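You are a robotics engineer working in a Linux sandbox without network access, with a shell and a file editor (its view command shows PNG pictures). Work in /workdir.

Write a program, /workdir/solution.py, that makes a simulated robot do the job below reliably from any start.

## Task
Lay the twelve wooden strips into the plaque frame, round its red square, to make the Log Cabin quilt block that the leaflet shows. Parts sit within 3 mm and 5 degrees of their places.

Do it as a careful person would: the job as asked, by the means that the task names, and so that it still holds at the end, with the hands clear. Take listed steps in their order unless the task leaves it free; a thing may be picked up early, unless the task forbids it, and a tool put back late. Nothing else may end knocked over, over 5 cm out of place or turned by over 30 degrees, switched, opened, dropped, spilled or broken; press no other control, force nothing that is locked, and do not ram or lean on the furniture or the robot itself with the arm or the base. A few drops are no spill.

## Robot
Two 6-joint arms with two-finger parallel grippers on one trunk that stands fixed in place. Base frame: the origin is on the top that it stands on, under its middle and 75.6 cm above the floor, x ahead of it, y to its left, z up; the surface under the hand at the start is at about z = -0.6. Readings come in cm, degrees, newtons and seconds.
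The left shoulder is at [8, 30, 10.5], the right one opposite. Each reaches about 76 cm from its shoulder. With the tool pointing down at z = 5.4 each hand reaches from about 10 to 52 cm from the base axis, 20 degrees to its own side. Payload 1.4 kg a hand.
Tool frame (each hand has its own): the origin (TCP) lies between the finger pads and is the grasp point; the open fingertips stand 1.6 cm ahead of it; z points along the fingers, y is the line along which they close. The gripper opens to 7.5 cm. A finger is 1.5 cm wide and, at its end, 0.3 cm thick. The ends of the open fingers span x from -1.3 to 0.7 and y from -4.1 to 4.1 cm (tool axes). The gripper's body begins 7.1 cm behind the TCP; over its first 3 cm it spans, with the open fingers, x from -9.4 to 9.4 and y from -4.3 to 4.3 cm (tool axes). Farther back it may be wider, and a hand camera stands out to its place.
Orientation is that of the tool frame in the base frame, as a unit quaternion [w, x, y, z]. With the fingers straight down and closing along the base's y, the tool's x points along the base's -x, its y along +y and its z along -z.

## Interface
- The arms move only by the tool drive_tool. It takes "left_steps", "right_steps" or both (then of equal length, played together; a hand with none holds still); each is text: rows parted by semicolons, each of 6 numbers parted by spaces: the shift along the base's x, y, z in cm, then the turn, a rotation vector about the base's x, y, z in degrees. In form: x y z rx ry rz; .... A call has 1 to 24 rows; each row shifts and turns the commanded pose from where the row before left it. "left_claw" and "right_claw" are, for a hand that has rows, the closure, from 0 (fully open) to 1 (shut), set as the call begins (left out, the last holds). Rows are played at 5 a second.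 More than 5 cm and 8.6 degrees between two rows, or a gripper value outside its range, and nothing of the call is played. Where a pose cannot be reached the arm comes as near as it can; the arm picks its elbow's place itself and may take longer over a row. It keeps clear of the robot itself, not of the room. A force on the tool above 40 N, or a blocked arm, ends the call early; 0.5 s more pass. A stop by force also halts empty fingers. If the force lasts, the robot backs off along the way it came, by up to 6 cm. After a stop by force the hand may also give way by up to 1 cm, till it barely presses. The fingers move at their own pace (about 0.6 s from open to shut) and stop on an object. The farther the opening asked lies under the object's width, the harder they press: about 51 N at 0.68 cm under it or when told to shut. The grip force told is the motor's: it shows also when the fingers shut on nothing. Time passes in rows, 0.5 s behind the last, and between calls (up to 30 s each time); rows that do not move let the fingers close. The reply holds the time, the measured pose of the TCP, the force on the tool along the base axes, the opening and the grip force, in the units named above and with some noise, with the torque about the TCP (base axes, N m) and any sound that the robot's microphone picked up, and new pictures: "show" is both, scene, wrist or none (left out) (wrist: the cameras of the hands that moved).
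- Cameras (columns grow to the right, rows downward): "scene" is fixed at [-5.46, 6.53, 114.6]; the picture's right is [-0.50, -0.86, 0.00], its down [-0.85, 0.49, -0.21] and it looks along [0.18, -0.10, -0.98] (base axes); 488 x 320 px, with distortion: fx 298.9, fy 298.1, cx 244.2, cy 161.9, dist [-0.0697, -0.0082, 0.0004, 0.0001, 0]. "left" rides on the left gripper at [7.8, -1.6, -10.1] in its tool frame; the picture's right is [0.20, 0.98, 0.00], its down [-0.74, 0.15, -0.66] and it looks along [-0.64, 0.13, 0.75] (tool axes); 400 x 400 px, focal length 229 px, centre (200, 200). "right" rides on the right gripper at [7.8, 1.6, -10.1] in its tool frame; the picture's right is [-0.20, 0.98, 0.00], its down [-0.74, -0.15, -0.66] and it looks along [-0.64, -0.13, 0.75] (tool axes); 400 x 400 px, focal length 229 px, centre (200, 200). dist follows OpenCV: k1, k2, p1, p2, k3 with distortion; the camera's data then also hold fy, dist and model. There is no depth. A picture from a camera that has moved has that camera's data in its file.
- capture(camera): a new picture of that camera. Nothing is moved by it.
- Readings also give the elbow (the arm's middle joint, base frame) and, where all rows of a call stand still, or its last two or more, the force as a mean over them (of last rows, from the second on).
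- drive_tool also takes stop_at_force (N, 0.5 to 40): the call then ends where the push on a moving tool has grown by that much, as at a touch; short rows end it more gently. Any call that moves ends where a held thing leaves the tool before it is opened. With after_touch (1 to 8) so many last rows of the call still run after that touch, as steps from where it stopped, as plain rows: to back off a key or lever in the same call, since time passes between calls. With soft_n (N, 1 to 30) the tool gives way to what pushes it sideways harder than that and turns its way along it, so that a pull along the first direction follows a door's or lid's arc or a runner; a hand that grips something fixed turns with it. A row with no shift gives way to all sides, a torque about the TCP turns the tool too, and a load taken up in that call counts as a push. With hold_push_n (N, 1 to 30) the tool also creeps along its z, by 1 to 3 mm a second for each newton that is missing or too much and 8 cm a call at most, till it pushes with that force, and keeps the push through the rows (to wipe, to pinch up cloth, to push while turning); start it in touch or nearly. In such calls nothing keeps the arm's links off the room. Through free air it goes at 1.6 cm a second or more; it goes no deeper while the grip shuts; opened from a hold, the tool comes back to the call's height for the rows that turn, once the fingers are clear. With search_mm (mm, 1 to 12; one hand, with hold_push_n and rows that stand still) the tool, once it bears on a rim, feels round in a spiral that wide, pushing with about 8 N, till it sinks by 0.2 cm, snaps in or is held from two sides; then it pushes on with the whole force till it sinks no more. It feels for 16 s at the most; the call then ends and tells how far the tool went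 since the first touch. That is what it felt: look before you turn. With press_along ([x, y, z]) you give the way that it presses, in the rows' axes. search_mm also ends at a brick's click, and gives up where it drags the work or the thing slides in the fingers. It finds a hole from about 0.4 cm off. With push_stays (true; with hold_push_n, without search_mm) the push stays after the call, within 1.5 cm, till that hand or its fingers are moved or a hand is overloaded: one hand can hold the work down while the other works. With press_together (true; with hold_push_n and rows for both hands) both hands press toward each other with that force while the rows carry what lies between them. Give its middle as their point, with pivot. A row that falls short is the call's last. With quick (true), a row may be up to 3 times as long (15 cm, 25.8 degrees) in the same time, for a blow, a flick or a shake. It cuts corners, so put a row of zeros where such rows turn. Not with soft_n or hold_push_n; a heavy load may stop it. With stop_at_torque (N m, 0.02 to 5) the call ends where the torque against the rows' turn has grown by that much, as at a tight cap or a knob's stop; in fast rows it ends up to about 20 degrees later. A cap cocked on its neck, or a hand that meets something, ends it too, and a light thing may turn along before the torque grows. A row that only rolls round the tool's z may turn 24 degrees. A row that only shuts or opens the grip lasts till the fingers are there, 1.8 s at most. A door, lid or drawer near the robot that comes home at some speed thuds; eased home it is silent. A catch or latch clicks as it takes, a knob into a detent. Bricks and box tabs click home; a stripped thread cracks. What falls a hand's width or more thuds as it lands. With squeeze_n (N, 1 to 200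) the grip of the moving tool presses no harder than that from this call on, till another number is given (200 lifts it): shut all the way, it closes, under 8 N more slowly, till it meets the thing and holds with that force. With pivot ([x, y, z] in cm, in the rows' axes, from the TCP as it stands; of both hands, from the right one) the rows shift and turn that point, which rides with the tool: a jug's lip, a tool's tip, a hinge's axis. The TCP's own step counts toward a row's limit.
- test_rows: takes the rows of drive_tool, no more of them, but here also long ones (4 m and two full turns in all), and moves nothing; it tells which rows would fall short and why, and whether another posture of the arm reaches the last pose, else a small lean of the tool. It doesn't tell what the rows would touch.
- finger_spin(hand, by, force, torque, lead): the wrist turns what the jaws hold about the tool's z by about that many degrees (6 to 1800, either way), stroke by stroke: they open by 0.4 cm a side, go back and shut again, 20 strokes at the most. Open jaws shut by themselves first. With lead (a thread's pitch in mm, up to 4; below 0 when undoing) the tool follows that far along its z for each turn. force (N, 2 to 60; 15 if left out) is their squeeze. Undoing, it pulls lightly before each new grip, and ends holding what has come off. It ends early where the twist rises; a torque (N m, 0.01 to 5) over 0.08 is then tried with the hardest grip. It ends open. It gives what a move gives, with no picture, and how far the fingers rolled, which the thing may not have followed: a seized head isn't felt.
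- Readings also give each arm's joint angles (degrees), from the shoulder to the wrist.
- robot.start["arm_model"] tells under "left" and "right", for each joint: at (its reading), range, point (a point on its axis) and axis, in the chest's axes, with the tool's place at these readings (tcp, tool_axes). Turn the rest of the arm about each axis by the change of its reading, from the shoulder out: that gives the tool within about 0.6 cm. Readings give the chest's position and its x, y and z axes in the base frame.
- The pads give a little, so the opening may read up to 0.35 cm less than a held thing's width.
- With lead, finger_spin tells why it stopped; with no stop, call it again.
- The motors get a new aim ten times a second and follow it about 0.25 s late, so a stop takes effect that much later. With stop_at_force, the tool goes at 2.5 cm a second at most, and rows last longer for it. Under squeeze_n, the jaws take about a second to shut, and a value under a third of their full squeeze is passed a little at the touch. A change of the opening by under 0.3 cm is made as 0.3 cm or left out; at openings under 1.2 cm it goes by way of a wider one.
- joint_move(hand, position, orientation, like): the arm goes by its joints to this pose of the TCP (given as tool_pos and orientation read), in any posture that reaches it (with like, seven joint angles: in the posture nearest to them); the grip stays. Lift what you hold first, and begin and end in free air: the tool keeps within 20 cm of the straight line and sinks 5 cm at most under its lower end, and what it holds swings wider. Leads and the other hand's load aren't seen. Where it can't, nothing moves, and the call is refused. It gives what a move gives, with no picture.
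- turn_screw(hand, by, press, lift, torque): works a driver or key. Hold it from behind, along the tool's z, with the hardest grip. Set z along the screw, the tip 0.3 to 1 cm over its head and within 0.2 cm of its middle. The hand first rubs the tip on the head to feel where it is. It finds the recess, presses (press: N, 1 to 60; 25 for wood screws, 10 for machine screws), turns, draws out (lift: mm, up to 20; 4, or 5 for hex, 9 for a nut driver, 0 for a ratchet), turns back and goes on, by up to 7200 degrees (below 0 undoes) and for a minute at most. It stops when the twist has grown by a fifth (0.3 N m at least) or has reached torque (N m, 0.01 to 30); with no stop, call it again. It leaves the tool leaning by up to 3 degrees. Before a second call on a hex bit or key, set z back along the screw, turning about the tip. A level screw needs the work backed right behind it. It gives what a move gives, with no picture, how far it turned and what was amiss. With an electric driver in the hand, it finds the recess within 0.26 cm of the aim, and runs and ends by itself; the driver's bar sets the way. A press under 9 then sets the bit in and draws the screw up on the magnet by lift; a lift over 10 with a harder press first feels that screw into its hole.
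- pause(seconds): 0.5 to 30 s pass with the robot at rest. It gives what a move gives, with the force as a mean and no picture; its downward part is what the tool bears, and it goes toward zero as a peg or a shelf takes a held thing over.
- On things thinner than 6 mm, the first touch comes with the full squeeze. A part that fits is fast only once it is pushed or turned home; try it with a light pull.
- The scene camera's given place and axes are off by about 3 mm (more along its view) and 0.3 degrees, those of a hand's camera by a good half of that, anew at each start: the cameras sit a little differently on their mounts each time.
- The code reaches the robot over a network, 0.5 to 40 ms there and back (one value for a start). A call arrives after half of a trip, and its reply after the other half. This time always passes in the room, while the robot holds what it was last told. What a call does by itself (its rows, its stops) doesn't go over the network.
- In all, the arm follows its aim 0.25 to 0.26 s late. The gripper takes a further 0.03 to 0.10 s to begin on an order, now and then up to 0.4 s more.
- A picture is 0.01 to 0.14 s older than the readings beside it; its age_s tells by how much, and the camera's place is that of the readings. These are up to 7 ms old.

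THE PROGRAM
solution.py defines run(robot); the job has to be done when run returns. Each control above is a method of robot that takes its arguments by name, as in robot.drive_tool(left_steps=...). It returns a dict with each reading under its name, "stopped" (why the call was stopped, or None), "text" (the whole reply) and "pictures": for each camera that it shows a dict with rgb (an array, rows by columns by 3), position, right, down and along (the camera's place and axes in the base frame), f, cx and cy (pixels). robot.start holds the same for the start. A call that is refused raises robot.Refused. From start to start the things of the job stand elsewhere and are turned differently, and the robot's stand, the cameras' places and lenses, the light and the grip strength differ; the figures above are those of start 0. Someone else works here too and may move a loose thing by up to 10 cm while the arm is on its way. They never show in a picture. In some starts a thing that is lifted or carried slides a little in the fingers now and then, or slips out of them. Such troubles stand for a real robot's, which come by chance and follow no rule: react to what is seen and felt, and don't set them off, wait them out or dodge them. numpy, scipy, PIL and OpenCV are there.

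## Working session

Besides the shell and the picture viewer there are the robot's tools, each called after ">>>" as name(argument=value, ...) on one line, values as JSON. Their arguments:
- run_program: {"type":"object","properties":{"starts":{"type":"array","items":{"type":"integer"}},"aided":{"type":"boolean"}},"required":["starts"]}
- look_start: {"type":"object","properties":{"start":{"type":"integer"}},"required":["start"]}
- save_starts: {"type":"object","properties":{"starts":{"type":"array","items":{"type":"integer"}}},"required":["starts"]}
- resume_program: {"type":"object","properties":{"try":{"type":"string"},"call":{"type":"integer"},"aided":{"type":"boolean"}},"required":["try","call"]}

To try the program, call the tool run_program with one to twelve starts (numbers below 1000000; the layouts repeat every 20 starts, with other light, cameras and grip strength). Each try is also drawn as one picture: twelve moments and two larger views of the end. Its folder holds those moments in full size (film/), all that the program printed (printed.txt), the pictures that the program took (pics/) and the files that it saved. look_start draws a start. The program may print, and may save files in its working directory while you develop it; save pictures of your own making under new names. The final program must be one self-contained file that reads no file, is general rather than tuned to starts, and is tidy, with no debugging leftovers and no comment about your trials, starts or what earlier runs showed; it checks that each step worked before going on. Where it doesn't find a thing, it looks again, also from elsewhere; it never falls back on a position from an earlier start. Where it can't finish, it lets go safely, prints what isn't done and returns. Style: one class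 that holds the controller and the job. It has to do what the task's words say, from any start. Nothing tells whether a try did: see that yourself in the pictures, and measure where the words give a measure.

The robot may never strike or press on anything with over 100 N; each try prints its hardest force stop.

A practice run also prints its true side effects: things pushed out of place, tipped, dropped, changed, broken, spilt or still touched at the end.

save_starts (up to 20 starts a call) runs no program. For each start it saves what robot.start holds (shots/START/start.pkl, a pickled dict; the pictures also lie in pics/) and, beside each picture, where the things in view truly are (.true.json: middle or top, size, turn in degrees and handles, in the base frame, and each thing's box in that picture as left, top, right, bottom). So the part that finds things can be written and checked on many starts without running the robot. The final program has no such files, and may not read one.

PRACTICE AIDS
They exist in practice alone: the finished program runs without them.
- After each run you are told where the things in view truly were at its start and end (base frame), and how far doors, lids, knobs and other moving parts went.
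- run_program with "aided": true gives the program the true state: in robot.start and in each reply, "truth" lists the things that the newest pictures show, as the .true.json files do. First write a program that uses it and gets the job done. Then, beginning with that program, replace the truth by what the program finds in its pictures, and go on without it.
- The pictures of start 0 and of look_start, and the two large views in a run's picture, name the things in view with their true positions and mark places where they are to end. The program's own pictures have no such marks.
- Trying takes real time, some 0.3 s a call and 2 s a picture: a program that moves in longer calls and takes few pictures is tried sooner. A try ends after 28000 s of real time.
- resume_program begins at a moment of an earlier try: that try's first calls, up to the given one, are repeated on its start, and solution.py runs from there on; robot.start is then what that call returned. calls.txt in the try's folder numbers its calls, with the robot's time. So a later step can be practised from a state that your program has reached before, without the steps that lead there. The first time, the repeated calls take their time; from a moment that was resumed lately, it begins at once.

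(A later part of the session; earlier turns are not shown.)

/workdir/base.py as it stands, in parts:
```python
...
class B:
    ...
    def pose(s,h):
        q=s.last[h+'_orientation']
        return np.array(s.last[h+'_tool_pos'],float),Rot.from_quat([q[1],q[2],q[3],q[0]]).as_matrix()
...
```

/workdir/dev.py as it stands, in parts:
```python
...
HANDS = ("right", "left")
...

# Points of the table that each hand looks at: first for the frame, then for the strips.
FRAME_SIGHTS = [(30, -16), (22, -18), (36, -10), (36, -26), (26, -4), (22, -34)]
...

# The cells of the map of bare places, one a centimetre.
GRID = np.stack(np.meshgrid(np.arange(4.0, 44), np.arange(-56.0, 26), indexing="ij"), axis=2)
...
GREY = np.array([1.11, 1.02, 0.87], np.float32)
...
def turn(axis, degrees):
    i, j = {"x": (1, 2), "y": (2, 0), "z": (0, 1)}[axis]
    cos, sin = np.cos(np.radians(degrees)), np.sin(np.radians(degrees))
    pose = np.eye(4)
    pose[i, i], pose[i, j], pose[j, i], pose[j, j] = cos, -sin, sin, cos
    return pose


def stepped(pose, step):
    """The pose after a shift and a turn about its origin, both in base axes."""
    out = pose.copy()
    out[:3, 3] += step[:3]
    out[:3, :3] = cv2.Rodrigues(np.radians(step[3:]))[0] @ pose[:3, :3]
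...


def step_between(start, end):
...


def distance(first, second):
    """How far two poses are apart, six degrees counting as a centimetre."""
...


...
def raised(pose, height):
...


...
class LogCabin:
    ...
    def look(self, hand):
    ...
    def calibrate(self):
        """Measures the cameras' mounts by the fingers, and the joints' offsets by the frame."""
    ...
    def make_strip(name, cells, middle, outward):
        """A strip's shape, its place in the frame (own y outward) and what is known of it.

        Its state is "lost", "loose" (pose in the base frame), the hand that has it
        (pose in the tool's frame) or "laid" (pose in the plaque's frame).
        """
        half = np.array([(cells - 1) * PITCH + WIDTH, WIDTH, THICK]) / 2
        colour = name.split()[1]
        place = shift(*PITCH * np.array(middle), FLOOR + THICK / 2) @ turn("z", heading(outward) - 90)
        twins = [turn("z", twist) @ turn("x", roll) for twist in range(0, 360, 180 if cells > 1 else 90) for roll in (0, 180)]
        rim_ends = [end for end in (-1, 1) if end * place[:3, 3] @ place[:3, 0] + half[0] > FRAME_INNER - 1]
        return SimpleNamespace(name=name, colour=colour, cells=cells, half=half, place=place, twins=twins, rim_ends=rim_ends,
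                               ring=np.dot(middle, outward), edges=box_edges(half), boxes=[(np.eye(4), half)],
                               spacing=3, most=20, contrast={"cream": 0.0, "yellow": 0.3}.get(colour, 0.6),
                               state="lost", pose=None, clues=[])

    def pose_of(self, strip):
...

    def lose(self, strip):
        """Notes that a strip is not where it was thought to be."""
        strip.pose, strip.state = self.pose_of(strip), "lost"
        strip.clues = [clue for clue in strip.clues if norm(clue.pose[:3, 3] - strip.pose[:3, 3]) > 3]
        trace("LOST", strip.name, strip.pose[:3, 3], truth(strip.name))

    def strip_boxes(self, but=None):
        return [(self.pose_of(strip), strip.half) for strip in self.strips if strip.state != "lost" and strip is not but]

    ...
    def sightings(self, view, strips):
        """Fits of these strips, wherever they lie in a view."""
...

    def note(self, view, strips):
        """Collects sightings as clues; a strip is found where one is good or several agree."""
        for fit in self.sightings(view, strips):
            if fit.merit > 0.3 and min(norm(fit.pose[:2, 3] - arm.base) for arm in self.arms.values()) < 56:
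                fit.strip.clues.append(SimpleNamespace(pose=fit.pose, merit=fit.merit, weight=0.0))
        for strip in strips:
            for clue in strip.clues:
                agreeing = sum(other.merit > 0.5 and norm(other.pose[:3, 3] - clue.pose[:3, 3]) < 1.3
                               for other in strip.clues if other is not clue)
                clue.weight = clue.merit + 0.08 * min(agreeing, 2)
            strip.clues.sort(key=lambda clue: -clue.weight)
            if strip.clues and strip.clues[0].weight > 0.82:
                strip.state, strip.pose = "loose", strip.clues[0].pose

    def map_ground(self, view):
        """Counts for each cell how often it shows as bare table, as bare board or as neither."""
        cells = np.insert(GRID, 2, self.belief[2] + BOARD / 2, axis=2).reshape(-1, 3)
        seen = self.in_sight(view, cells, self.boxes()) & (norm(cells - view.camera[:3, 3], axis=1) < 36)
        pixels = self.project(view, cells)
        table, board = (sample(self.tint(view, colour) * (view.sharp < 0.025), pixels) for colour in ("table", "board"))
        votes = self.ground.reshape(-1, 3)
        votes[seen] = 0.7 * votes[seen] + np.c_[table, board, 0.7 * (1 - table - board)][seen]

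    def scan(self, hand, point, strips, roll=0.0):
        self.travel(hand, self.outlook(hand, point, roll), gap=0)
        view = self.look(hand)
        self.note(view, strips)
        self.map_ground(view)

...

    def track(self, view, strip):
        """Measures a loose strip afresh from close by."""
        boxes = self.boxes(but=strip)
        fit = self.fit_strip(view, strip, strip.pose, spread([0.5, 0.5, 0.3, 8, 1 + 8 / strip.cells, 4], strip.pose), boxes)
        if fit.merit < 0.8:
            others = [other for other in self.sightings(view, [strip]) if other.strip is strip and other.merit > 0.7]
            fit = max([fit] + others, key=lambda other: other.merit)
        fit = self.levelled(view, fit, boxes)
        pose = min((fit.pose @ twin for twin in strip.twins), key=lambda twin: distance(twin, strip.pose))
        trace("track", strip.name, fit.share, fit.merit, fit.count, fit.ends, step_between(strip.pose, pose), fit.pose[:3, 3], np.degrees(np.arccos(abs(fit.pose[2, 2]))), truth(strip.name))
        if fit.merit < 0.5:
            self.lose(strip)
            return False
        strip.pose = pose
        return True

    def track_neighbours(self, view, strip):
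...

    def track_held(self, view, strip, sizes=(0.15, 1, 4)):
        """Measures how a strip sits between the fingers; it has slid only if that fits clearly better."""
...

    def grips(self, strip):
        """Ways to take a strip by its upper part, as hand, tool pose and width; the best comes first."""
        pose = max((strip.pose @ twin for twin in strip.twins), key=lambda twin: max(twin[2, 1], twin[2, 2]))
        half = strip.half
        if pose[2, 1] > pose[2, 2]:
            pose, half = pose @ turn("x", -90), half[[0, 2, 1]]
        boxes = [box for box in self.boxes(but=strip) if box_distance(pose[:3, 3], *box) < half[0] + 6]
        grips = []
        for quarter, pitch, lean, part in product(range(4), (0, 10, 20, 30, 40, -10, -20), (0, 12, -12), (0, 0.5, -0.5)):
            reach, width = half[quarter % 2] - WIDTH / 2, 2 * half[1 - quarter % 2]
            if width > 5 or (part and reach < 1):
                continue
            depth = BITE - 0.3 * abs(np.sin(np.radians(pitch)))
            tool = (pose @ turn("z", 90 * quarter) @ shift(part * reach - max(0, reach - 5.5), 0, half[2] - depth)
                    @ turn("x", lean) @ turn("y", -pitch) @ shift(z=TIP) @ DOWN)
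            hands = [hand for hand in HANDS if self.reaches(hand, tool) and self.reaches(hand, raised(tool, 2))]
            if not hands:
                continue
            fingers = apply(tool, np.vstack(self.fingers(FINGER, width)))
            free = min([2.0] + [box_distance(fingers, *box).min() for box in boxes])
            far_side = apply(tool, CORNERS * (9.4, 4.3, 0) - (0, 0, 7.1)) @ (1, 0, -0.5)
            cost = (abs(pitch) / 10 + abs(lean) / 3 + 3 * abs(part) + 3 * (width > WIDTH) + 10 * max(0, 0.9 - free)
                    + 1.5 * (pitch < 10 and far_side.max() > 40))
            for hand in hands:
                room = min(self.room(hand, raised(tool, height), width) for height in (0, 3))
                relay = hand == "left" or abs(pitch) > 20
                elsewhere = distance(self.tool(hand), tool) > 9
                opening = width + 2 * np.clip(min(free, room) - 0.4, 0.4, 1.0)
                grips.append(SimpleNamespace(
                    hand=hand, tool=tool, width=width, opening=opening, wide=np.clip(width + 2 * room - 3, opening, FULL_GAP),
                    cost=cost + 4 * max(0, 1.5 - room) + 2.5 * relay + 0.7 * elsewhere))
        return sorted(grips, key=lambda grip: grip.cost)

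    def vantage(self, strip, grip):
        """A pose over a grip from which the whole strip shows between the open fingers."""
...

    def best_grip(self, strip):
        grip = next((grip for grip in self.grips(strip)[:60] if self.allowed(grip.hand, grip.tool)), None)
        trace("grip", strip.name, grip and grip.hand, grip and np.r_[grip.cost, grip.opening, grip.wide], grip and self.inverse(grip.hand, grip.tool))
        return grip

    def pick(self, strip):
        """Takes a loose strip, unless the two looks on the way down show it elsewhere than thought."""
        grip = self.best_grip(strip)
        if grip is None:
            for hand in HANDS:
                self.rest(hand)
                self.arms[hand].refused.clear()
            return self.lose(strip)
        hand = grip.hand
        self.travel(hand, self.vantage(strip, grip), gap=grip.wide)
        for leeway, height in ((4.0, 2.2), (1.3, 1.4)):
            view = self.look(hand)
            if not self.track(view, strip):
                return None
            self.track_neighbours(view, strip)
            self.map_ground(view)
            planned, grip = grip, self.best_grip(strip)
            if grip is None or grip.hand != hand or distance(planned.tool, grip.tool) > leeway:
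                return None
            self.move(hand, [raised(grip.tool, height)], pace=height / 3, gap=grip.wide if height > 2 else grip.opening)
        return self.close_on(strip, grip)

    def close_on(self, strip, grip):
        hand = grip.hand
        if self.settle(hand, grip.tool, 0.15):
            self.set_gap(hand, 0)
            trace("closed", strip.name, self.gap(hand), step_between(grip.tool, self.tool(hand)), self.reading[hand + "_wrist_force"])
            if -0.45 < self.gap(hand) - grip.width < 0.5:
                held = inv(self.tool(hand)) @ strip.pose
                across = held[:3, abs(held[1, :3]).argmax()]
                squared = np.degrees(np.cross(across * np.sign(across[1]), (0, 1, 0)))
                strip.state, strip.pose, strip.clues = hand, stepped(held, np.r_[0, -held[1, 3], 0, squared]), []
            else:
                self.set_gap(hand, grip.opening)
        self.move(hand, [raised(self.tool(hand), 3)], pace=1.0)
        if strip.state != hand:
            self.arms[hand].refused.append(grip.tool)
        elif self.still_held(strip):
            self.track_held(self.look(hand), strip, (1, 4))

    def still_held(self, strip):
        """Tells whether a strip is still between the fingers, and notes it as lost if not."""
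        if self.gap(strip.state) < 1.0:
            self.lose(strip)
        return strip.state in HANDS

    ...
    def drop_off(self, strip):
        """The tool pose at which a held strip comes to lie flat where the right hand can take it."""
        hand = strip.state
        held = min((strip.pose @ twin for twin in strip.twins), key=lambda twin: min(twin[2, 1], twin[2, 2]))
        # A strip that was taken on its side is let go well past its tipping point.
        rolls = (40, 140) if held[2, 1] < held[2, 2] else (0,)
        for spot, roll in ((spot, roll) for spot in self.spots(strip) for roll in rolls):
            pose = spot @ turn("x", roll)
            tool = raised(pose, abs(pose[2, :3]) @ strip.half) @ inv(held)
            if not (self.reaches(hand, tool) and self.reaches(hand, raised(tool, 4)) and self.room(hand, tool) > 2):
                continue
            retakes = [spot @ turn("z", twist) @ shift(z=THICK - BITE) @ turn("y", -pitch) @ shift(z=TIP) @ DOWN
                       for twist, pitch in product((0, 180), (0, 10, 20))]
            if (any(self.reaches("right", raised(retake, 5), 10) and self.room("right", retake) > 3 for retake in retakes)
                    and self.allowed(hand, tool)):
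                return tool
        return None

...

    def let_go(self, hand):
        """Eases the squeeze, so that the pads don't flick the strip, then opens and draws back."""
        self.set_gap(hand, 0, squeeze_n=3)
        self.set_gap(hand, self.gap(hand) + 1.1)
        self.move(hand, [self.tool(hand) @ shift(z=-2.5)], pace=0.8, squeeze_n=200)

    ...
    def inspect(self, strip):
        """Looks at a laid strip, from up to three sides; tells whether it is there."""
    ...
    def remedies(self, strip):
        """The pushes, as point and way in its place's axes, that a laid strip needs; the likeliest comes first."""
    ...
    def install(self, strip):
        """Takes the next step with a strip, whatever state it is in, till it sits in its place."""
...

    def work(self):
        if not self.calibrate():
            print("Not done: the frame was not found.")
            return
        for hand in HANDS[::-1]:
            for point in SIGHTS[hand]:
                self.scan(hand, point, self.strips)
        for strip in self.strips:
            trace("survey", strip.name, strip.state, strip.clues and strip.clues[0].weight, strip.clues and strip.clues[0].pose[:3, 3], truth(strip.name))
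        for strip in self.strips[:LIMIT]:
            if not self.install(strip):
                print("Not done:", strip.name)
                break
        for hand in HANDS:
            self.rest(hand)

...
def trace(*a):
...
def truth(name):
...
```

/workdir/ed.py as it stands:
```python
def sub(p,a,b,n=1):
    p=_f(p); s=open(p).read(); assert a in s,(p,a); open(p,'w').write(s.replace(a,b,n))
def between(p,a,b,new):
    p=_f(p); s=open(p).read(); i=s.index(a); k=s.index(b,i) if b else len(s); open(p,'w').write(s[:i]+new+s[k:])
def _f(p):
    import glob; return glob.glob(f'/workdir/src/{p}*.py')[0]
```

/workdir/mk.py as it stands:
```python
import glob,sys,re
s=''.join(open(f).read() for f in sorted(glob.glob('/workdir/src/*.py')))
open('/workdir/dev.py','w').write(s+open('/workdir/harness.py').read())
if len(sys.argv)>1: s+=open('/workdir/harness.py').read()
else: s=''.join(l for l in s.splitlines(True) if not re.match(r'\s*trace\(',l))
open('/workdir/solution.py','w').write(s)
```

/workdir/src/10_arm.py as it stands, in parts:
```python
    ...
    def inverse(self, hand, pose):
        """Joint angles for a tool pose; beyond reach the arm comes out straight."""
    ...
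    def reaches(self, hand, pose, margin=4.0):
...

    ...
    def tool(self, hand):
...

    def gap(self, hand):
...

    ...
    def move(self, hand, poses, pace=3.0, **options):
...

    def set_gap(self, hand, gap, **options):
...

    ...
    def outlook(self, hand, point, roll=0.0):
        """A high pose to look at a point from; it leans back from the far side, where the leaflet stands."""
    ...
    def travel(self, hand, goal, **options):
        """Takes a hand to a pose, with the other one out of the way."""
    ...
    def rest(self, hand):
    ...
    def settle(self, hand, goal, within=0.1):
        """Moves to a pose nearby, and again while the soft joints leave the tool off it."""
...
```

```bash
cd /workdir && python3 - <<'E'
from ed import *
between('00','# Points of the table','# The cells of the map','''# Points of the table to look at for the frame, and rings round each arm's base to look
# along for the strips: hand, radius, roll of the tool and bearings.
FRAME_SIGHTS = [(30, -16), (22, -18), (36, -10), (36, -26), (26, -4), (22, -34)]
RINGS = [("left", 42, 0, (-8, -26, -44)), ("left", 30, 0, (-82, -60, -38, -16)),
         ("left", 19, 0, (-20, -50, -80)), ("left", 15, 80, (-70, -30)),
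         ("right", 27, 0, (78, 55)), ("right", 42, 0, (28, 10, -8, -26, -44)),
         ("right", 30, 0, (-100, -78, -56, -34, -12, 10)), ("right", 19, 0, (40, 10, -20, -50, -80, -110)),
         ("right", 15, -80, (-90, -50, -10, 30))]

''')
between('40','    def lose(','    def strip_boxes(','''    def lose(self, strip):
        """Notes that a strip is not where it was thought to be."""
        strip.pose, strip.state, strip.clues = self.pose_of(strip), "lost", []
        trace("LOST", strip.name, strip.pose[:3, 3], truth(strip.name))

''')
sub('40','state="lost", pose=None, clues=[])','state="lost", pose=None, origin=None, clues=[])')
between('40','    def note(','    def map_ground(','''    def note(self, view, strips):
        """Collects sightings as clues; a strip is found where good ones from two places agree."""
        eye = view.camera[:3, 3]
        for fit in self.sightings(view, strips):
            if fit.merit > 0.3 and min(norm(fit.pose[:2, 3] - arm.base) for arm in self.arms.values()) < 56:
                fit.strip.clues.append(SimpleNamespace(pose=fit.pose, spot=fit.pose[:2, 3], merit=fit.merit, eye=eye))
        for strip in strips:
            for clue in strip.clues:
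                support = [other.merit for other in strip.clues
                           if norm(other.eye - clue.eye) > 3 and norm(other.spot - clue.spot) < 1.6]
                clue.weight = 0.52 * clue.merit + 0.48 * max(support, default=0)
            strip.clues.sort(key=lambda clue: -clue.weight)
            if strip.clues and strip.clues[0].weight > 0.72:
                strip.state, strip.pose = "loose", strip.clues[0].pose

''')
between('40','    def scan(','    def track(','''    def sights(self):
        return [(hand, self.arms[hand].base + radius * turn("z", bearing)[:2, 0], roll)
                for hand, radius, roll, bearings in RINGS for bearing in bearings]

    def nearer_hand(self, point):
        return min(HANDS, key=lambda hand: norm(point - self.arms[hand].base))

    def scan(self, strips, hand, point, roll):
        self.travel(hand, self.outlook(hand, point, roll), gap=0)
        view = self.look(hand)
        self.note(view, strips)
        self.map_ground(view)

    def follow_up(self, strip, checked):
        """Looks from other sides at the likeliest place of a lost strip that isn't checked yet."""
        spot = next((clue.spot for clue in strip.clues if all(norm(clue.spot - other) > 3 for other in checked)), None)
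        if spot is not None:
            checked.append(spot)
            for roll in (55, 0, -55):
                if strip.state == "lost":
                    self.scan([strip], self.nearer_hand(spot), spot, roll)

    def search(self, strip):
        """Looks for a strip round where it was, then everywhere, twice."""
        sights, checked = self.sights(), []
        if strip.pose is not None:
            last = strip.pose[:2, 3]
            sights.sort(key=lambda sight: norm(sight[1] - last) > 20)
            sights[:0] = [(self.nearer_hand(last), last + step, 0) for step in ((2, 5), (2, -5), (-8, 0), (9, 0))]
        for twist, (hand, point, roll) in product((0, 30), sights):
            self.scan([strip], hand, point, roll + twist)
            self.follow_up(strip, checked)
            if strip.state == "loose":
                trace("found", strip.name, strip.pose[:3, 3], truth(strip.name))
                return True
        return False

''')
between('50','    def grips(','''        pose = max((strip.pose''','''    def grips(self, strip, planned):
        """Ways to take a strip by its upper part; the best, or the one nearest a planned one, comes first."""
        margin = 3 if planned else 6
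''')
sub('50','if self.reaches(hand, tool) and self.reaches(hand, raised(tool, 2))]','if all(self.reaches(hand, raised(tool, height), margin) for height in (0, 2))]')
sub('50','''                elsewhere = distance(self.tool(hand), tool) > 9
''','''                change = min(2 * distance(planned.tool, tool), 4) + 5 * (hand != planned.hand) if planned else 0
''')
sub('50','+ 0.7 * elsewhere))','+ change))')
sub('50','''    def best_grip(self, strip):
        grip = next((grip for grip in self.grips(strip)[:60]''','''    def best_grip(self, strip, planned):
        grip = next((grip for grip in self.grips(strip, planned)[:60]''')
between('50','    def pick(','    def still_held(','''    def pick(self, strip):
        """Takes a loose strip. It is measured twice on the way down, and approached anew if the grip has to change."""
        grip, stage = None, 0
        for _ in range(12):
            planned, grip = grip, self.best_grip(strip, grip)
            if grip is None:
                break
            if planned is None or grip.hand != planned.hand or distance(planned.tool, grip.tool) > (4.0, 1.3)[stage]:
                stage = 0
                self.travel(grip.hand, self.vantage(strip, grip), gap=grip.wide)
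            elif stage == 0:
                stage = 1
                self.move(grip.hand, [raised(grip.tool, 2.2)], pace=0.7, gap=grip.wide)
            else:
                self.close_on(strip, grip)
                return
            view = self.look(grip.hand)
            if not self.track(view, strip):
                return
            self.track_neighbours(view, strip)
            self.map_ground(view)
        for hand in HANDS:
            self.rest(hand)
            self.arms[hand].refused.clear()
        self.lose(strip)

    def close_on(self, strip, grip):
        """Grips and lifts a strip; one that slides down in the fingers is put back."""
        hand, strip.origin = grip.hand, strip.pose
        self.move(hand, [raised(grip.tool, 1.4)], pace=0.45, gap=grip.opening)
        if self.settle(hand, grip.tool, 0.15):
            self.set_gap(hand, 0)
            trace("closed", strip.name, self.gap(hand), step_between(grip.tool, self.tool(hand)), self.reading[hand + "_wrist_force"])
            if -0.45 < self.gap(hand) - grip.width < 0.5:
                held = inv(self.tool(hand)) @ strip.pose
                across = held[:3, abs(held[1, :3]).argmax()]
                squared = np.degrees(np.cross(across * np.sign(across[1]), (0, 1, 0)))
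                strip.state, strip.pose, strip.clues = hand, stepped(held, np.r_[0, -held[1, 3], 0, squared]), []
            else:
                self.set_gap(hand, grip.opening)
        if strip.state != hand:
            self.arms[hand].refused.append(grip.tool)
        self.move(hand, [raised(self.tool(hand), 3)], pace=1.0)
        if strip.state == hand and self.still_held(strip):
            depth = strip.pose[2, 3]
            self.track_held(self.look(hand), strip, (1, 4))
            if strip.pose[2, 3] > depth + 0.35:
                trace("put back", strip.name)
                self.put(strip, strip.origin)

''')
sub('50','''        """The tool pose at which a held strip comes to lie flat where the right hand can take it."""
        hand = strip.state
        held = min((strip.pose @ twin for twin in strip.twins), key=lambda twin: min(twin[2, 1], twin[2, 2]))
''','''        """Where to let go of a held strip so that it lies flat for the right hand, or else where it came from."""
        hand = strip.state
        held = min((strip.pose @ twin for twin in strip.twins), key=lambda twin: min(twin[2, 1], twin[2, 2]))
''')
between('50','''                return tool
        return None''','    def let_go(','''                return tool @ strip.pose
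        return min((strip.origin @ twin for twin in strip.twins),
                   key=lambda twin: abs(self.inverse(hand, twin @ inv(strip.pose))[3:]).sum())

    def set_down(self, strip):
        """Puts a held strip on a bare place, to be taken afresh by the right hand."""
        hand = strip.state
        for _ in range(4):
            lying = self.drop_off(strip)
            goal = lying @ inv(strip.pose)
            trace("set down", strip.name, goal[:3, 3], self.inverse(hand, goal))
            arrived = self.travel(hand, raised(goal, 3.5))
            if not self.still_held(strip):
                return
            self.track_held(self.look(hand), strip)
            if arrived and self.reaches(hand, lying @ inv(strip.pose), 1):
                self.put(strip, lying)
                return
            self.arms[hand].refused.append(goal)

    def put(self, strip, lying):
        hand = strip.state
        self.move(hand, [lying @ inv(strip.pose)], pace=0.8)
        if self.still_held(strip):
            trace("let go", step_between(lying, self.pose_of(strip)), self.reading[hand + "_wrist_force"])
            strip.state, strip.pose = "loose", self.pose_of(strip)
            self.let_go(hand)

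''')
between('90','    def work(',None,'''    def survey(self):
        for sight in self.sights():
            self.scan(self.strips, *sight)
        for strip in self.strips:
            self.follow_up(strip, [])
            trace("survey", strip.name, strip.state, strip.clues and strip.clues[0].weight, strip.clues and strip.clues[0].pose[:3, 3], truth(strip.name))

    def assemble(self):
        """Lays the strips in the leaflet's order; returns those that are not in their places."""
        if not self.calibrate():
            print("The frame was not found.")
            return self.strips
        self.survey()
        for done, strip in enumerate(self.strips):
            if not self.install(strip):
                return self.strips[done:]
        # A last look at the whole block.
        return [strip for strip in self.strips if not self.inspect(strip) or self.remedies(strip)]

    def clear_hands(self):
        for hand in HANDS:
            if self.held(hand):
                self.set_down(self.held(hand))
            self.rest(hand)

    def work(self):
        try:
            undone = self.assemble()
        except self.robot.Refused as refusal:
            print("The robot refused a move:", refusal)
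            undone = [strip for strip in self.strips if strip.state != "laid"]
        self.clear_hands()
        if undone:
            print("Not done:", ", ".join(strip.name for strip in undone))
        else:
            print("All twelve strips are in their places.")


def run(robot):
    LogCabin(robot).work()
''')
E
python3 mk.py dbg
```

```text
(no output)
```

>>> run_program(starts=[11,1,4,6,12,13,17,19], aided=true)

```text
start 11: the program ran to its end; ended at 841 s after 636 calls; force stops 0; side effects: none; picture: runs/011_start11/film.png
truly, at the start (base frame, cm): plaque frame middle [32.0, -17.0, 0.9], turned -95.0 degrees; short cream strip middle [24.3, -0.1, 0.9], turned 90.0 degrees; long cream strip middle [37.8, -32.0, 0.9], turned -93.0 degrees; short teal strip middle [11.5, 10.9, 0.1], turned 26.0 degrees; long teal strip middle [5.8, -45.3, 0.1], turned 15.0 degrees; short yellow strip middle [45.3, -33.9, 0.9], turned -98.0 degrees; long yellow strip middle [44.9, 5.5, 0.9], turned -5.0 degrees; short blue strip middle [22.8, -35.5, 0.9], turned 142.0 degrees; long blue strip middle [37.5, -41.5, 0.9], turned -11.0 degrees; short orange strip middle [30.3, 6.7, 0.9], turned -5.0 degrees; long orange strip middle [32.1, -47.7, 0.9], turned -10.0 degrees; short purple strip middle [37.6, -2.3, 0.9], turned -180.0 degrees; long purple strip middle [41.8, 11.8, 0.9], turned -5.0 degrees; doll quilt middle [48.8, 28.1, 1.3], its own corners [[46.5, 32.0, -0.7], [38.9, 19.3, 0.5], [54.0, 18.8, -0.7], [51.1, 36.9, -0.3]], 28% lying open; second strip board middle [33.4, -40.4, -0.4], turned -93.0 degrees; log cabin leaflet middle [60.3, -19.5, 12.5], turned -95.0 degrees
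truly, at the end (base frame, cm): plaque frame middle [32.0, -17.0, 0.9], turned -95.0 degrees; short cream strip middle [31.8, -19.4, 1.7], turned -5.0 degrees; long cream strip middle [29.5, -18.0, 1.7], turned -95.0 degrees; short teal strip middle [31.0, -14.5, 1.7], turned -5.0 degrees; long teal strip middle [34.4, -17.2, 1.7], turned -95.0 degrees; short yellow strip middle [31.6, -21.9, 1.7], turned 175.0 degrees; long yellow strip middle [27.1, -17.8, 1.7], turned -95.0 degrees; short blue strip middle [31.2, -12.1, 1.7], turned 175.0 degrees; long blue strip middle [36.8, -17.5, 1.7], turned 85.0 degrees; short orange strip middle [31.3, -24.4, 1.7], turned -5.0 degrees; long orange strip middle [24.5, -17.6, 1.7], turned 85.0 degrees; short purple strip middle [31.3, -9.6, 1.7], turned 175.0 degrees; long purple strip middle [39.2, -17.7, 1.7], turned -95.0 degrees; second strip board middle [33.4, -40.4, -0.4], turned -93.0 degrees; doll quilt middle [48.8, 28.1, 1.3], its own corners [[46.5, 32.0, -0.7], [38.9, 19.3, 0.5], [54.0, 18.8, -0.7], [51.1, 36.9, -0.3]], 28% lying open; first strip board middle [37.0, 6.2, -0.4], turned -95.0 degrees
All twelve strips are in their places.

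start 1: the program ran to its end; ended at 783 s after 587 calls; force stops 0; side effects: none; picture: runs/011_start1/film.png
truly, at the start (base frame, cm): plaque frame middle [24.2, -11.9, 0.7], turned -9.0 degrees; short cream strip middle [23.6, 4.2, 0.7], turned -4.0 degrees; short teal strip middle [12.7, 17.0, -0.1], turned 116.0 degrees; long teal strip middle [10.2, -42.5, -0.1], turned 38.0 degrees; short yellow strip middle [41.6, -32.3, 0.7], turned -4.0 degrees; long yellow strip middle [43.5, 8.7, 0.7], turned -4.0 degrees; short blue strip middle [18.7, -31.6, 0.6], turned 0.0 degrees; long blue strip middle [38.7, -38.1, 0.7], turned -4.0 degrees; short orange strip middle [28.9, 9.8, 0.7], turned -4.0 degrees; long orange strip middle [37.1, -43.9, 0.7], turned -4.0 degrees; short purple strip middle [33.9, 3.0, 0.7], turned 172.0 degrees; long purple strip middle [40.3, 15.0, 0.7], turned -4.0 degrees; doll quilt middle [47.2, 31.4, 1.1], its own corners [[44.8, 35.2, -0.9], [37.4, 22.5, 0.3], [52.5, 22.1, -0.9], [49.3, 40.2, -0.5]], 28% lying open; second strip board middle [32.1, -37.5, -0.6], turned -94.0 degrees; log cabin leaflet middle [59.5, -16.2, 12.3], turned -93.0 degrees; first strip board middle [35.6, 9.3, -0.6], turned -94.0 degrees
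truly, at the end (base frame, cm): plaque frame middle [24.2, -11.9, 0.7], turned -9.0 degrees; short cream strip middle [23.8, -14.3, 1.5], turned -99.0 degrees; long cream strip middle [21.6, -12.7, 1.5], turned 81.0 degrees; short teal strip middle [23.4, -9.3, 1.5], turned -9.0 degrees; long teal strip middle [26.6, -12.3, 1.5], turned -99.0 degrees; short yellow strip middle [23.4, -16.7, 1.5], turned -9.0 degrees; long yellow strip middle [19.2, -12.3, 1.5], turned -100.0 degrees; short blue strip middle [23.8, -6.9, 1.5], turned -9.0 degrees; long blue strip middle [29.0, -12.8, 1.5], turned 81.0 degrees; short orange strip middle [22.9, -19.2, 1.5], turned 171.0 degrees; long orange strip middle [16.7, -12.0, 1.5], turned 80.0 degrees; short purple strip middle [24.1, -4.6, 1.5], turned 171.0 degrees; long purple strip middle [31.4, -13.1, 1.5], turned -99.0 degrees; second strip board middle [32.1, -37.5, -0.6], turned -94.0 degrees; doll quilt middle [47.2, 31.4, 1.1], its own corners [[44.8, 35.2, -0.9], [37.4, 22.5, 0.3], [52.5, 22.1, -0.9], [49.3, 40.2, -0.5]], 28% lying open; first strip board middle [35.6, 9.3, -0.6], turned -94.0 degrees
All twelve strips are in their places.

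start 4: the program ran to its end; ended at 693 s after 539 calls; force stops 0; side effects: none; picture: runs/011_start4/film.png
truly, at the start (base frame, cm): plaque frame middle [36.9, -12.0, 1.0], turned -91.0 degrees; short cream strip middle [30.3, 6.4, 1.0], turned -44.0 degrees; long cream strip middle [28.8, -34.4, 1.0], turned -168.0 degrees; short teal strip middle [12.5, 18.9, 0.2], turned -9.0 degrees; short yellow strip middle [44.2, -32.1, 1.0], turned -9.0 degrees; long yellow strip middle [45.3, 11.8, 1.0], turned -3.0 degrees; short blue strip middle [27.3, -29.3, 1.0], turned -9.0 degrees; long blue strip middle [40.8, -37.6, 1.0], turned -9.0 degrees; short orange strip middle [30.7, 12.6, 1.0], turned -3.0 degrees; long orange strip middle [38.9, -45.3, 1.0], turned 26.0 degrees; short purple strip middle [42.5, 6.0, 1.0], turned -3.0 degrees; long purple strip middle [41.9, 18.0, 1.0], turned -3.0 degrees; doll quilt middle [48.5, 34.6, 1.5], its own corners [[46.0, 38.4, -0.5], [38.8, 25.5, 0.7], [54.0, 25.4, -0.5], [50.4, 43.4, -0.1]], 28% lying open; second strip board middle [34.2, -36.6, -0.2], turned -99.0 degrees; first strip board middle [37.4, 12.2, -0.2], turned -93.0 degrees; log cabin leaflet middle [61.5, -12.6, 12.6], turned -93.0 degrees
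truly, at the end (base frame, cm): plaque frame middle [28.1, -13.2, 1.0], turned -92.0 degrees; short cream strip middle [28.0, -15.6, 1.8], turned -91.0 degrees; long cream strip middle [25.6, -14.4, 1.8], turned -92.0 degrees; short teal strip middle [26.9, -10.8, 1.8], turned -2.0 degrees; long teal strip middle [30.5, -13.3, 1.8], turned -92.0 degrees; short yellow strip middle [27.9, -18.1, 1.8], turned -2.0 degrees; long yellow strip middle [23.2, -14.3, 1.8], turned -92.0 degrees; short blue strip middle [26.9, -8.4, 1.8], turned -2.0 degrees; long blue strip middle [32.9, -13.5, 1.8], turned 88.0 degrees; short orange strip middle [27.8, -20.6, 1.8], turned 178.0 degrees; long orange strip middle [20.7, -14.3, 1.8], turned 88.0 degrees; short purple strip middle [27.0, -6.0, 1.8], turned -2.0 degrees; long purple strip middle [35.3, -13.5, 1.8], turned -92.0 degrees; second strip board middle [34.2, -36.6, -0.2], turned -99.0 degrees; doll quilt middle [48.5, 34.6, 1.5], its own corners [[46.0, 38.4, -0.5], [38.8, 25.5, 0.7], [54.0, 25.4, -0.5], [50.4, 43.4, -0.1]], 28% lying open; first strip board middle [37.4, 12.2, -0.2], turned -93.0 degrees
All twelve strips are in their places.

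start 6: the program ran to its end; ended at 764 s after 586 calls; force stops 0; side effects: none; picture: runs/011_start6/film.png
truly, at the start (base frame, cm): plaque frame middle [36.5, -10.8, 0.9], turned -94.0 degrees; short cream strip middle [27.9, 19.2, 0.9], turned -58.0 degrees; long cream strip middle [27.6, -32.5, 0.9], turned 1.0 degrees; short teal strip middle [14.2, 16.5, 0.1], turned 79.0 degrees; long teal strip middle [22.9, -41.9, 0.6], turned -125.0 degrees; short yellow strip middle [47.0, -26.2, 0.9], turned 1.0 degrees; long yellow strip middle [44.9, 14.8, 0.9], turned 1.0 degrees; short blue strip middle [29.9, -26.5, 0.9], turned 1.0 degrees; long blue strip middle [44.6, -32.2, 0.9], turned 1.0 degrees; short orange strip middle [30.3, 14.5, 0.9], turned 1.0 degrees; long orange strip middle [40.3, -42.9, 0.7], turned 35.0 degrees; short purple strip middle [26.0, 5.0, 0.8], turned 14.0 degrees; long purple strip middle [41.1, 20.7, 0.9], turned 1.0 degrees; second strip board middle [37.9, -32.3, -0.4], turned -89.0 degrees; doll quilt middle [46.4, 37.8, 1.3], its own corners [[43.7, 41.3, -0.7], [37.5, 28.0, 0.5], [52.6, 29.0, -0.7], [47.7, 46.7, -0.3]], 28% lying open; first strip board middle [37.0, 14.7, -0.4], turned -89.0 degrees
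truly, at the end (base frame, cm): plaque frame middle [36.5, -10.8, 0.9], turned -94.0 degrees; short cream strip middle [36.3, -13.2, 1.7], turned 176.0 degrees; long cream strip middle [34.0, -11.9, 1.7], turned 86.0 degrees; short teal strip middle [35.4, -8.3, 1.7], turned 176.0 degrees; long teal strip middle [38.9, -11.0, 1.7], turned -94.0 degrees; short yellow strip middle [36.1, -15.7, 1.7], turned -4.0 degrees; long yellow strip middle [31.5, -11.7, 1.7], turned -94.0 degrees; short blue strip middle [35.5, -5.9, 1.7], turned -4.0 degrees; long blue strip middle [41.3, -11.2, 1.7], turned 86.0 degrees; short orange strip middle [35.9, -18.1, 1.7], turned 176.0 degrees; long orange strip middle [29.0, -11.5, 1.7], turned 86.0 degrees; short purple strip middle [35.8, -3.4, 1.7], turned -4.0 degrees; long purple strip middle [43.7, -11.3, 1.7], turned -94.0 degrees; second strip board middle [37.9, -32.3, -0.4], turned -89.0 degrees; doll quilt middle [46.4, 37.8, 1.3], its own corners [[43.7, 41.3, -0.7], [37.5, 28.0, 0.5], [52.6, 29.0, -0.7], [47.7, 46.7, -0.3]], 28% lying open; first strip board middle [37.0, 14.7, -0.4], turned -89.0 degrees
All twelve strips are in their places.

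start 12: the program ran to its end; ended at 668 s after 515 calls; force stops 0; side effects: none; picture: runs/011_start12/film.png
truly, at the start (base frame, cm): plaque frame middle [37.2, -16.2, 1.5], turned -80.0 degrees; short cream strip middle [27.6, -0.5, 1.5], turned -26.0 degrees; long cream strip middle [29.0, -40.4, 1.5], turned 6.0 degrees; short teal strip middle [21.2, 14.3, 1.5], turned 100.0 degrees; long teal strip middle [30.0, -46.7, 1.5], turned -22.0 degrees; short yellow strip middle [47.9, -32.5, 1.5], turned 6.0 degrees; long yellow strip middle [42.5, 8.2, 1.5], turned 6.0 degrees; short blue strip middle [33.6, -32.9, 1.5], turned -168.0 degrees; long blue strip middle [46.0, -38.7, 1.5], turned 6.0 degrees; short orange strip middle [28.0, 6.7, 1.5], turned 6.0 degrees; long orange strip middle [42.6, -45.3, 1.5], turned 169.0 degrees; short purple strip middle [40.7, 2.0, 1.5], turned 6.0 degrees; long purple strip middle [38.3, 13.8, 1.5], turned 6.0 degrees; doll quilt middle [42.2, 31.2, 1.9], its own corners [[39.2, 34.5, -0.1], [34.1, 20.7, 1.1], [49.0, 23.0, -0.1], [42.7, 40.2, 0.3]], 28% lying open; second strip board middle [39.4, -39.4, 0.2], turned -84.0 degrees; first strip board middle [34.7, 7.4, 0.2], turned -84.0 degrees
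truly, at the end (base frame, cm): plaque frame middle [37.2, -16.2, 1.5], turned -80.0 degrees; short cream strip middle [37.6, -18.6, 2.3], turned 11.0 degrees; long cream strip middle [35.0, -17.9, 2.3], turned 100.0 degrees; short teal strip middle [35.6, -14.1, 2.3], turned 10.0 degrees; long teal strip middle [39.6, -15.9, 2.3], turned 100.0 degrees; short yellow strip middle [38.1, -21.1, 2.3], turned 10.0 degrees; long yellow strip middle [32.6, -18.4, 2.3], turned 100.0 degrees; short blue strip middle [35.1, -11.7, 2.3], turned -170.0 degrees; long blue strip middle [42.0, -15.5, 2.3], turned 100.0 degrees; short orange strip middle [38.4, -23.5, 2.3], turned 10.0 degrees; long orange strip middle [30.2, -18.8, 2.3], turned -80.0 degrees; short purple strip middle [34.6, -9.3, 2.3], turned 10.0 degrees; long purple strip middle [44.3, -15.0, 2.3], turned -80.0 degrees; second strip board middle [39.4, -39.4, 0.2], turned -84.0 degrees; doll quilt middle [42.2, 31.2, 1.9], its own corners [[39.2, 34.5, -0.1], [34.1, 20.7, 1.1], [49.0, 23.0, -0.1], [42.7, 40.2, 0.3]], 28% lying open; first strip board middle [34.7, 7.4, 0.2], turned -84.0 degrees
All twelve strips are in their places.

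start 13: the program ran to its end; ended at 650 s after 505 calls; force stops 0; side effects: none; picture: runs/011_start13/film.png
truly, at the start (base frame, cm): plaque frame middle [31.0, -14.0, 1.2], turned -83.0 degrees; short cream strip middle [23.7, 3.5, 1.2], turned 100.0 degrees; short teal strip middle [8.4, 16.4, 0.4], turned -32.0 degrees; long teal strip middle [14.3, -47.8, 0.4], turned -45.0 degrees; short yellow strip middle [42.5, -32.7, 1.2], turned 3.0 degrees; long yellow strip middle [37.4, 9.5, 1.2], turned 5.0 degrees; short blue strip middle [24.5, -30.8, 1.2], turned 166.0 degrees; long blue strip middle [40.4, -38.8, 1.2], turned 3.0 degrees; short orange strip middle [22.8, 8.2, 1.2], turned 5.0 degrees; long orange strip middle [39.6, -44.9, 1.2], turned 3.0 degrees; short purple strip middle [35.5, 3.4, 1.2], turned 5.0 degrees; long purple strip middle [29.3, 14.5, 1.2], turned -164.0 degrees; doll quilt middle [37.2, 32.6, 1.6], its own corners [[34.2, 35.9, -0.4], [29.0, 22.1, 0.8], [44.0, 24.3, -0.4], [37.9, 41.5, 0.1]], 28% lying open; second strip board middle [33.7, -39.2, 0.0], turned -87.0 degrees; log cabin leaflet middle [57.0, -12.3, 12.8], turned -85.0 degrees; first strip board middle [29.5, 8.8, 0.0], turned -85.0 degrees
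truly, at the end (base frame, cm): plaque frame middle [31.0, -14.0, 1.2], turned -83.0 degrees; short cream strip middle [31.3, -16.3, 2.0], turned 7.0 degrees; long cream strip middle [28.8, -15.4, 2.0], turned 97.0 degrees; short teal strip middle [29.5, -11.7, 2.0], turned -173.0 degrees; long teal strip middle [33.4, -13.7, 2.0], turned 97.0 degrees; short yellow strip middle [31.6, -18.8, 2.0], turned 7.0 degrees; long yellow strip middle [26.3, -15.8, 2.0], turned 97.0 degrees; short blue strip middle [29.2, -9.3, 2.0], turned -173.0 degrees; long blue strip middle [35.8, -13.5, 2.0], turned 97.0 degrees; short orange strip middle [31.8, -21.3, 2.0], turned 7.0 degrees; long orange strip middle [23.9, -16.1, 2.0], turned 97.0 degrees; short purple strip middle [28.9, -6.9, 2.0], turned 7.0 degrees; long purple strip middle [38.2, -13.1, 2.0], turned -83.0 degrees; second strip board middle [33.7, -39.2, 0.0], turned -87.0 degrees; doll quilt middle [37.2, 32.6, 1.6], its own corners [[34.2, 35.9, -0.4], [29.0, 22.1, 0.8], [44.0, 24.3, -0.4], [37.9, 41.5, 0.1]], 28% lying open; first strip board middle [29.5, 8.8, 0.0], turned -85.0 degrees
All twelve strips are in their places.

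start 17: the program ran to its end; ended at 679 s after 527 calls; force stops 0; side effects: none; picture: runs/011_start17/film.png
truly, at the start (base frame, cm): plaque frame middle [29.5, -14.9, 1.5], turned 170.0 degrees; short cream strip middle [26.1, 0.5, 1.5], turned -64.0 degrees; long cream strip middle [33.1, -48.2, 1.1], turned -180.0 degrees; short teal strip middle [11.5, 13.0, 0.7], turned 116.0 degrees; long teal strip middle [24.0, -41.3, 1.5], turned 31.0 degrees; short yellow strip middle [44.4, -32.0, 1.5], turned 0.0 degrees; long yellow strip middle [43.1, 9.0, 1.5], turned 0.0 degrees; short blue strip middle [27.3, -32.1, 1.5], turned 0.0 degrees; long blue strip middle [41.9, -38.1, 1.5], turned 0.0 degrees; short orange strip middle [28.5, 8.9, 1.5], turned 0.0 degrees; long orange strip middle [40.7, -44.1, 1.5], turned 0.0 degrees; short purple strip middle [40.6, 2.9, 1.5], turned 0.0 degrees; long purple strip middle [39.4, 14.9, 1.5], turned 0.0 degrees; doll quilt middle [45.0, 31.9, 2.0], its own corners [[42.3, 35.5, 0.0], [35.9, 22.2, 1.2], [51.0, 23.0, 0.0], [46.4, 40.8, 0.4]], 28% lying open; second strip board middle [35.2, -38.1, 0.3], turned -90.0 degrees; first strip board middle [35.2, 8.9, 0.3], turned -90.0 degrees
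truly, at the end (base frame, cm): plaque frame middle [29.5, -14.9, 1.5], turned 170.0 degrees; short cream strip middle [29.1, -17.2, 2.3], turned -100.0 degrees; long cream strip middle [26.9, -15.6, 2.3], turned -100.0 degrees; short teal strip middle [28.7, -12.3, 2.3], turned -10.0 degrees; long teal strip middle [31.9, -15.3, 2.3], turned 80.0 degrees; short yellow strip middle [28.6, -19.7, 2.3], turned -10.0 degrees; long yellow strip middle [24.5, -15.2, 2.3], turned -100.0 degrees; short blue strip middle [29.1, -9.9, 2.3], turned -10.0 degrees; long blue strip middle [34.2, -15.8, 2.3], turned 80.0 degrees; short orange strip middle [28.1, -22.1, 2.3], turned -10.0 degrees; long orange strip middle [22.0, -14.8, 2.3], turned 80.0 degrees; short purple strip middle [29.5, -7.5, 2.3], turned -11.0 degrees; long purple strip middle [36.7, -16.2, 2.3], turned -101.0 degrees; second strip board middle [35.2, -38.1, 0.3], turned -90.0 degrees; doll quilt middle [45.0, 31.9, 2.0], its own corners [[42.3, 35.5, 0.0], [35.9, 22.2, 1.2], [51.0, 23.0, 0.0], [46.4, 40.8, 0.4]], 28% lying open; first strip board middle [35.2, 8.9, 0.3], turned -90.0 degrees
All twelve strips are in their places.

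start 19: the program ran to its end; ended at 730 s after 561 calls; force stops 0; side effects: none; picture: runs/011_start19/film.png
truly, at the start (base frame, cm): plaque frame middle [32.9, -17.8, 0.7], turned -86.0 degrees; short cream strip middle [19.8, -4.4, 0.3], turned 172.0 degrees; long cream strip middle [32.3, -43.3, 0.7], turned 175.0 degrees; short teal strip middle [17.7, 12.7, 0.3], turned -81.0 degrees; long teal strip middle [11.3, -46.0, -0.1], turned 101.0 degrees; short yellow strip middle [44.4, -35.1, 0.7], turned 4.0 degrees; long yellow strip middle [40.1, 4.9, 0.7], turned -2.0 degrees; short blue strip middle [26.1, -34.6, 0.7], turned -9.0 degrees; long blue strip middle [42.4, -41.2, 0.7], turned 4.0 degrees; short orange strip middle [25.5, 5.3, 0.7], turned -2.0 degrees; long orange strip middle [42.7, -50.8, 0.6], turned 152.0 degrees; short purple strip middle [37.5, -1.0, 0.7], turned -2.0 degrees; long purple strip middle [36.6, 11.0, 0.7], turned -2.0 degrees; doll quilt middle [40.6, 28.8, 1.1], its own corners [[37.6, 32.2, -0.9], [32.2, 18.5, 0.3], [47.2, 20.3, -0.9], [41.4, 37.7, -0.5]], 28% lying open; second strip board middle [35.7, -41.7, -0.6], turned -86.0 degrees; log cabin leaflet middle [59.4, -16.4, 12.3], turned -86.0 degrees
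truly, at the end (base frame, cm): plaque frame middle [32.9, -17.8, 0.7], turned -86.0 degrees; short cream strip middle [33.1, -20.2, 1.5], turned 4.0 degrees; long cream strip middle [30.6, -19.2, 1.5], turned -86.0 degrees; short teal strip middle [31.5, -15.5, 1.5], turned -176.0 degrees; long teal strip middle [35.3, -17.7, 1.5], turned -86.0 degrees; short yellow strip middle [33.2, -22.7, 1.5], turned 4.0 degrees; long yellow strip middle [28.1, -19.4, 1.5], turned 94.0 degrees; short blue strip middle [31.3, -13.1, 1.5], turned 4.0 degrees; long blue strip middle [37.7, -17.5, 1.5], turned 94.0 degrees; short orange strip middle [33.3, -25.2, 1.5], turned 4.0 degrees; long orange strip middle [25.6, -19.6, 1.5], turned -86.0 degrees; short purple strip middle [31.0, -10.7, 1.5], turned 4.0 degrees; long purple strip middle [40.1, -17.2, 1.5], turned 94.0 degrees; second strip board middle [35.7, -41.7, -0.6], turned -86.0 degrees; doll quilt middle [40.6, 28.8, 1.1], its own corners [[37.6, 32.2, -0.9], [32.2, 18.5, 0.3], [47.2, 20.3, -0.9], [41.4, 37.7, -0.5]], 28% lying open; first strip board middle [32.2, 5.2, -0.6], turned -92.0 degrees
All twelve strips are in their places.
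```

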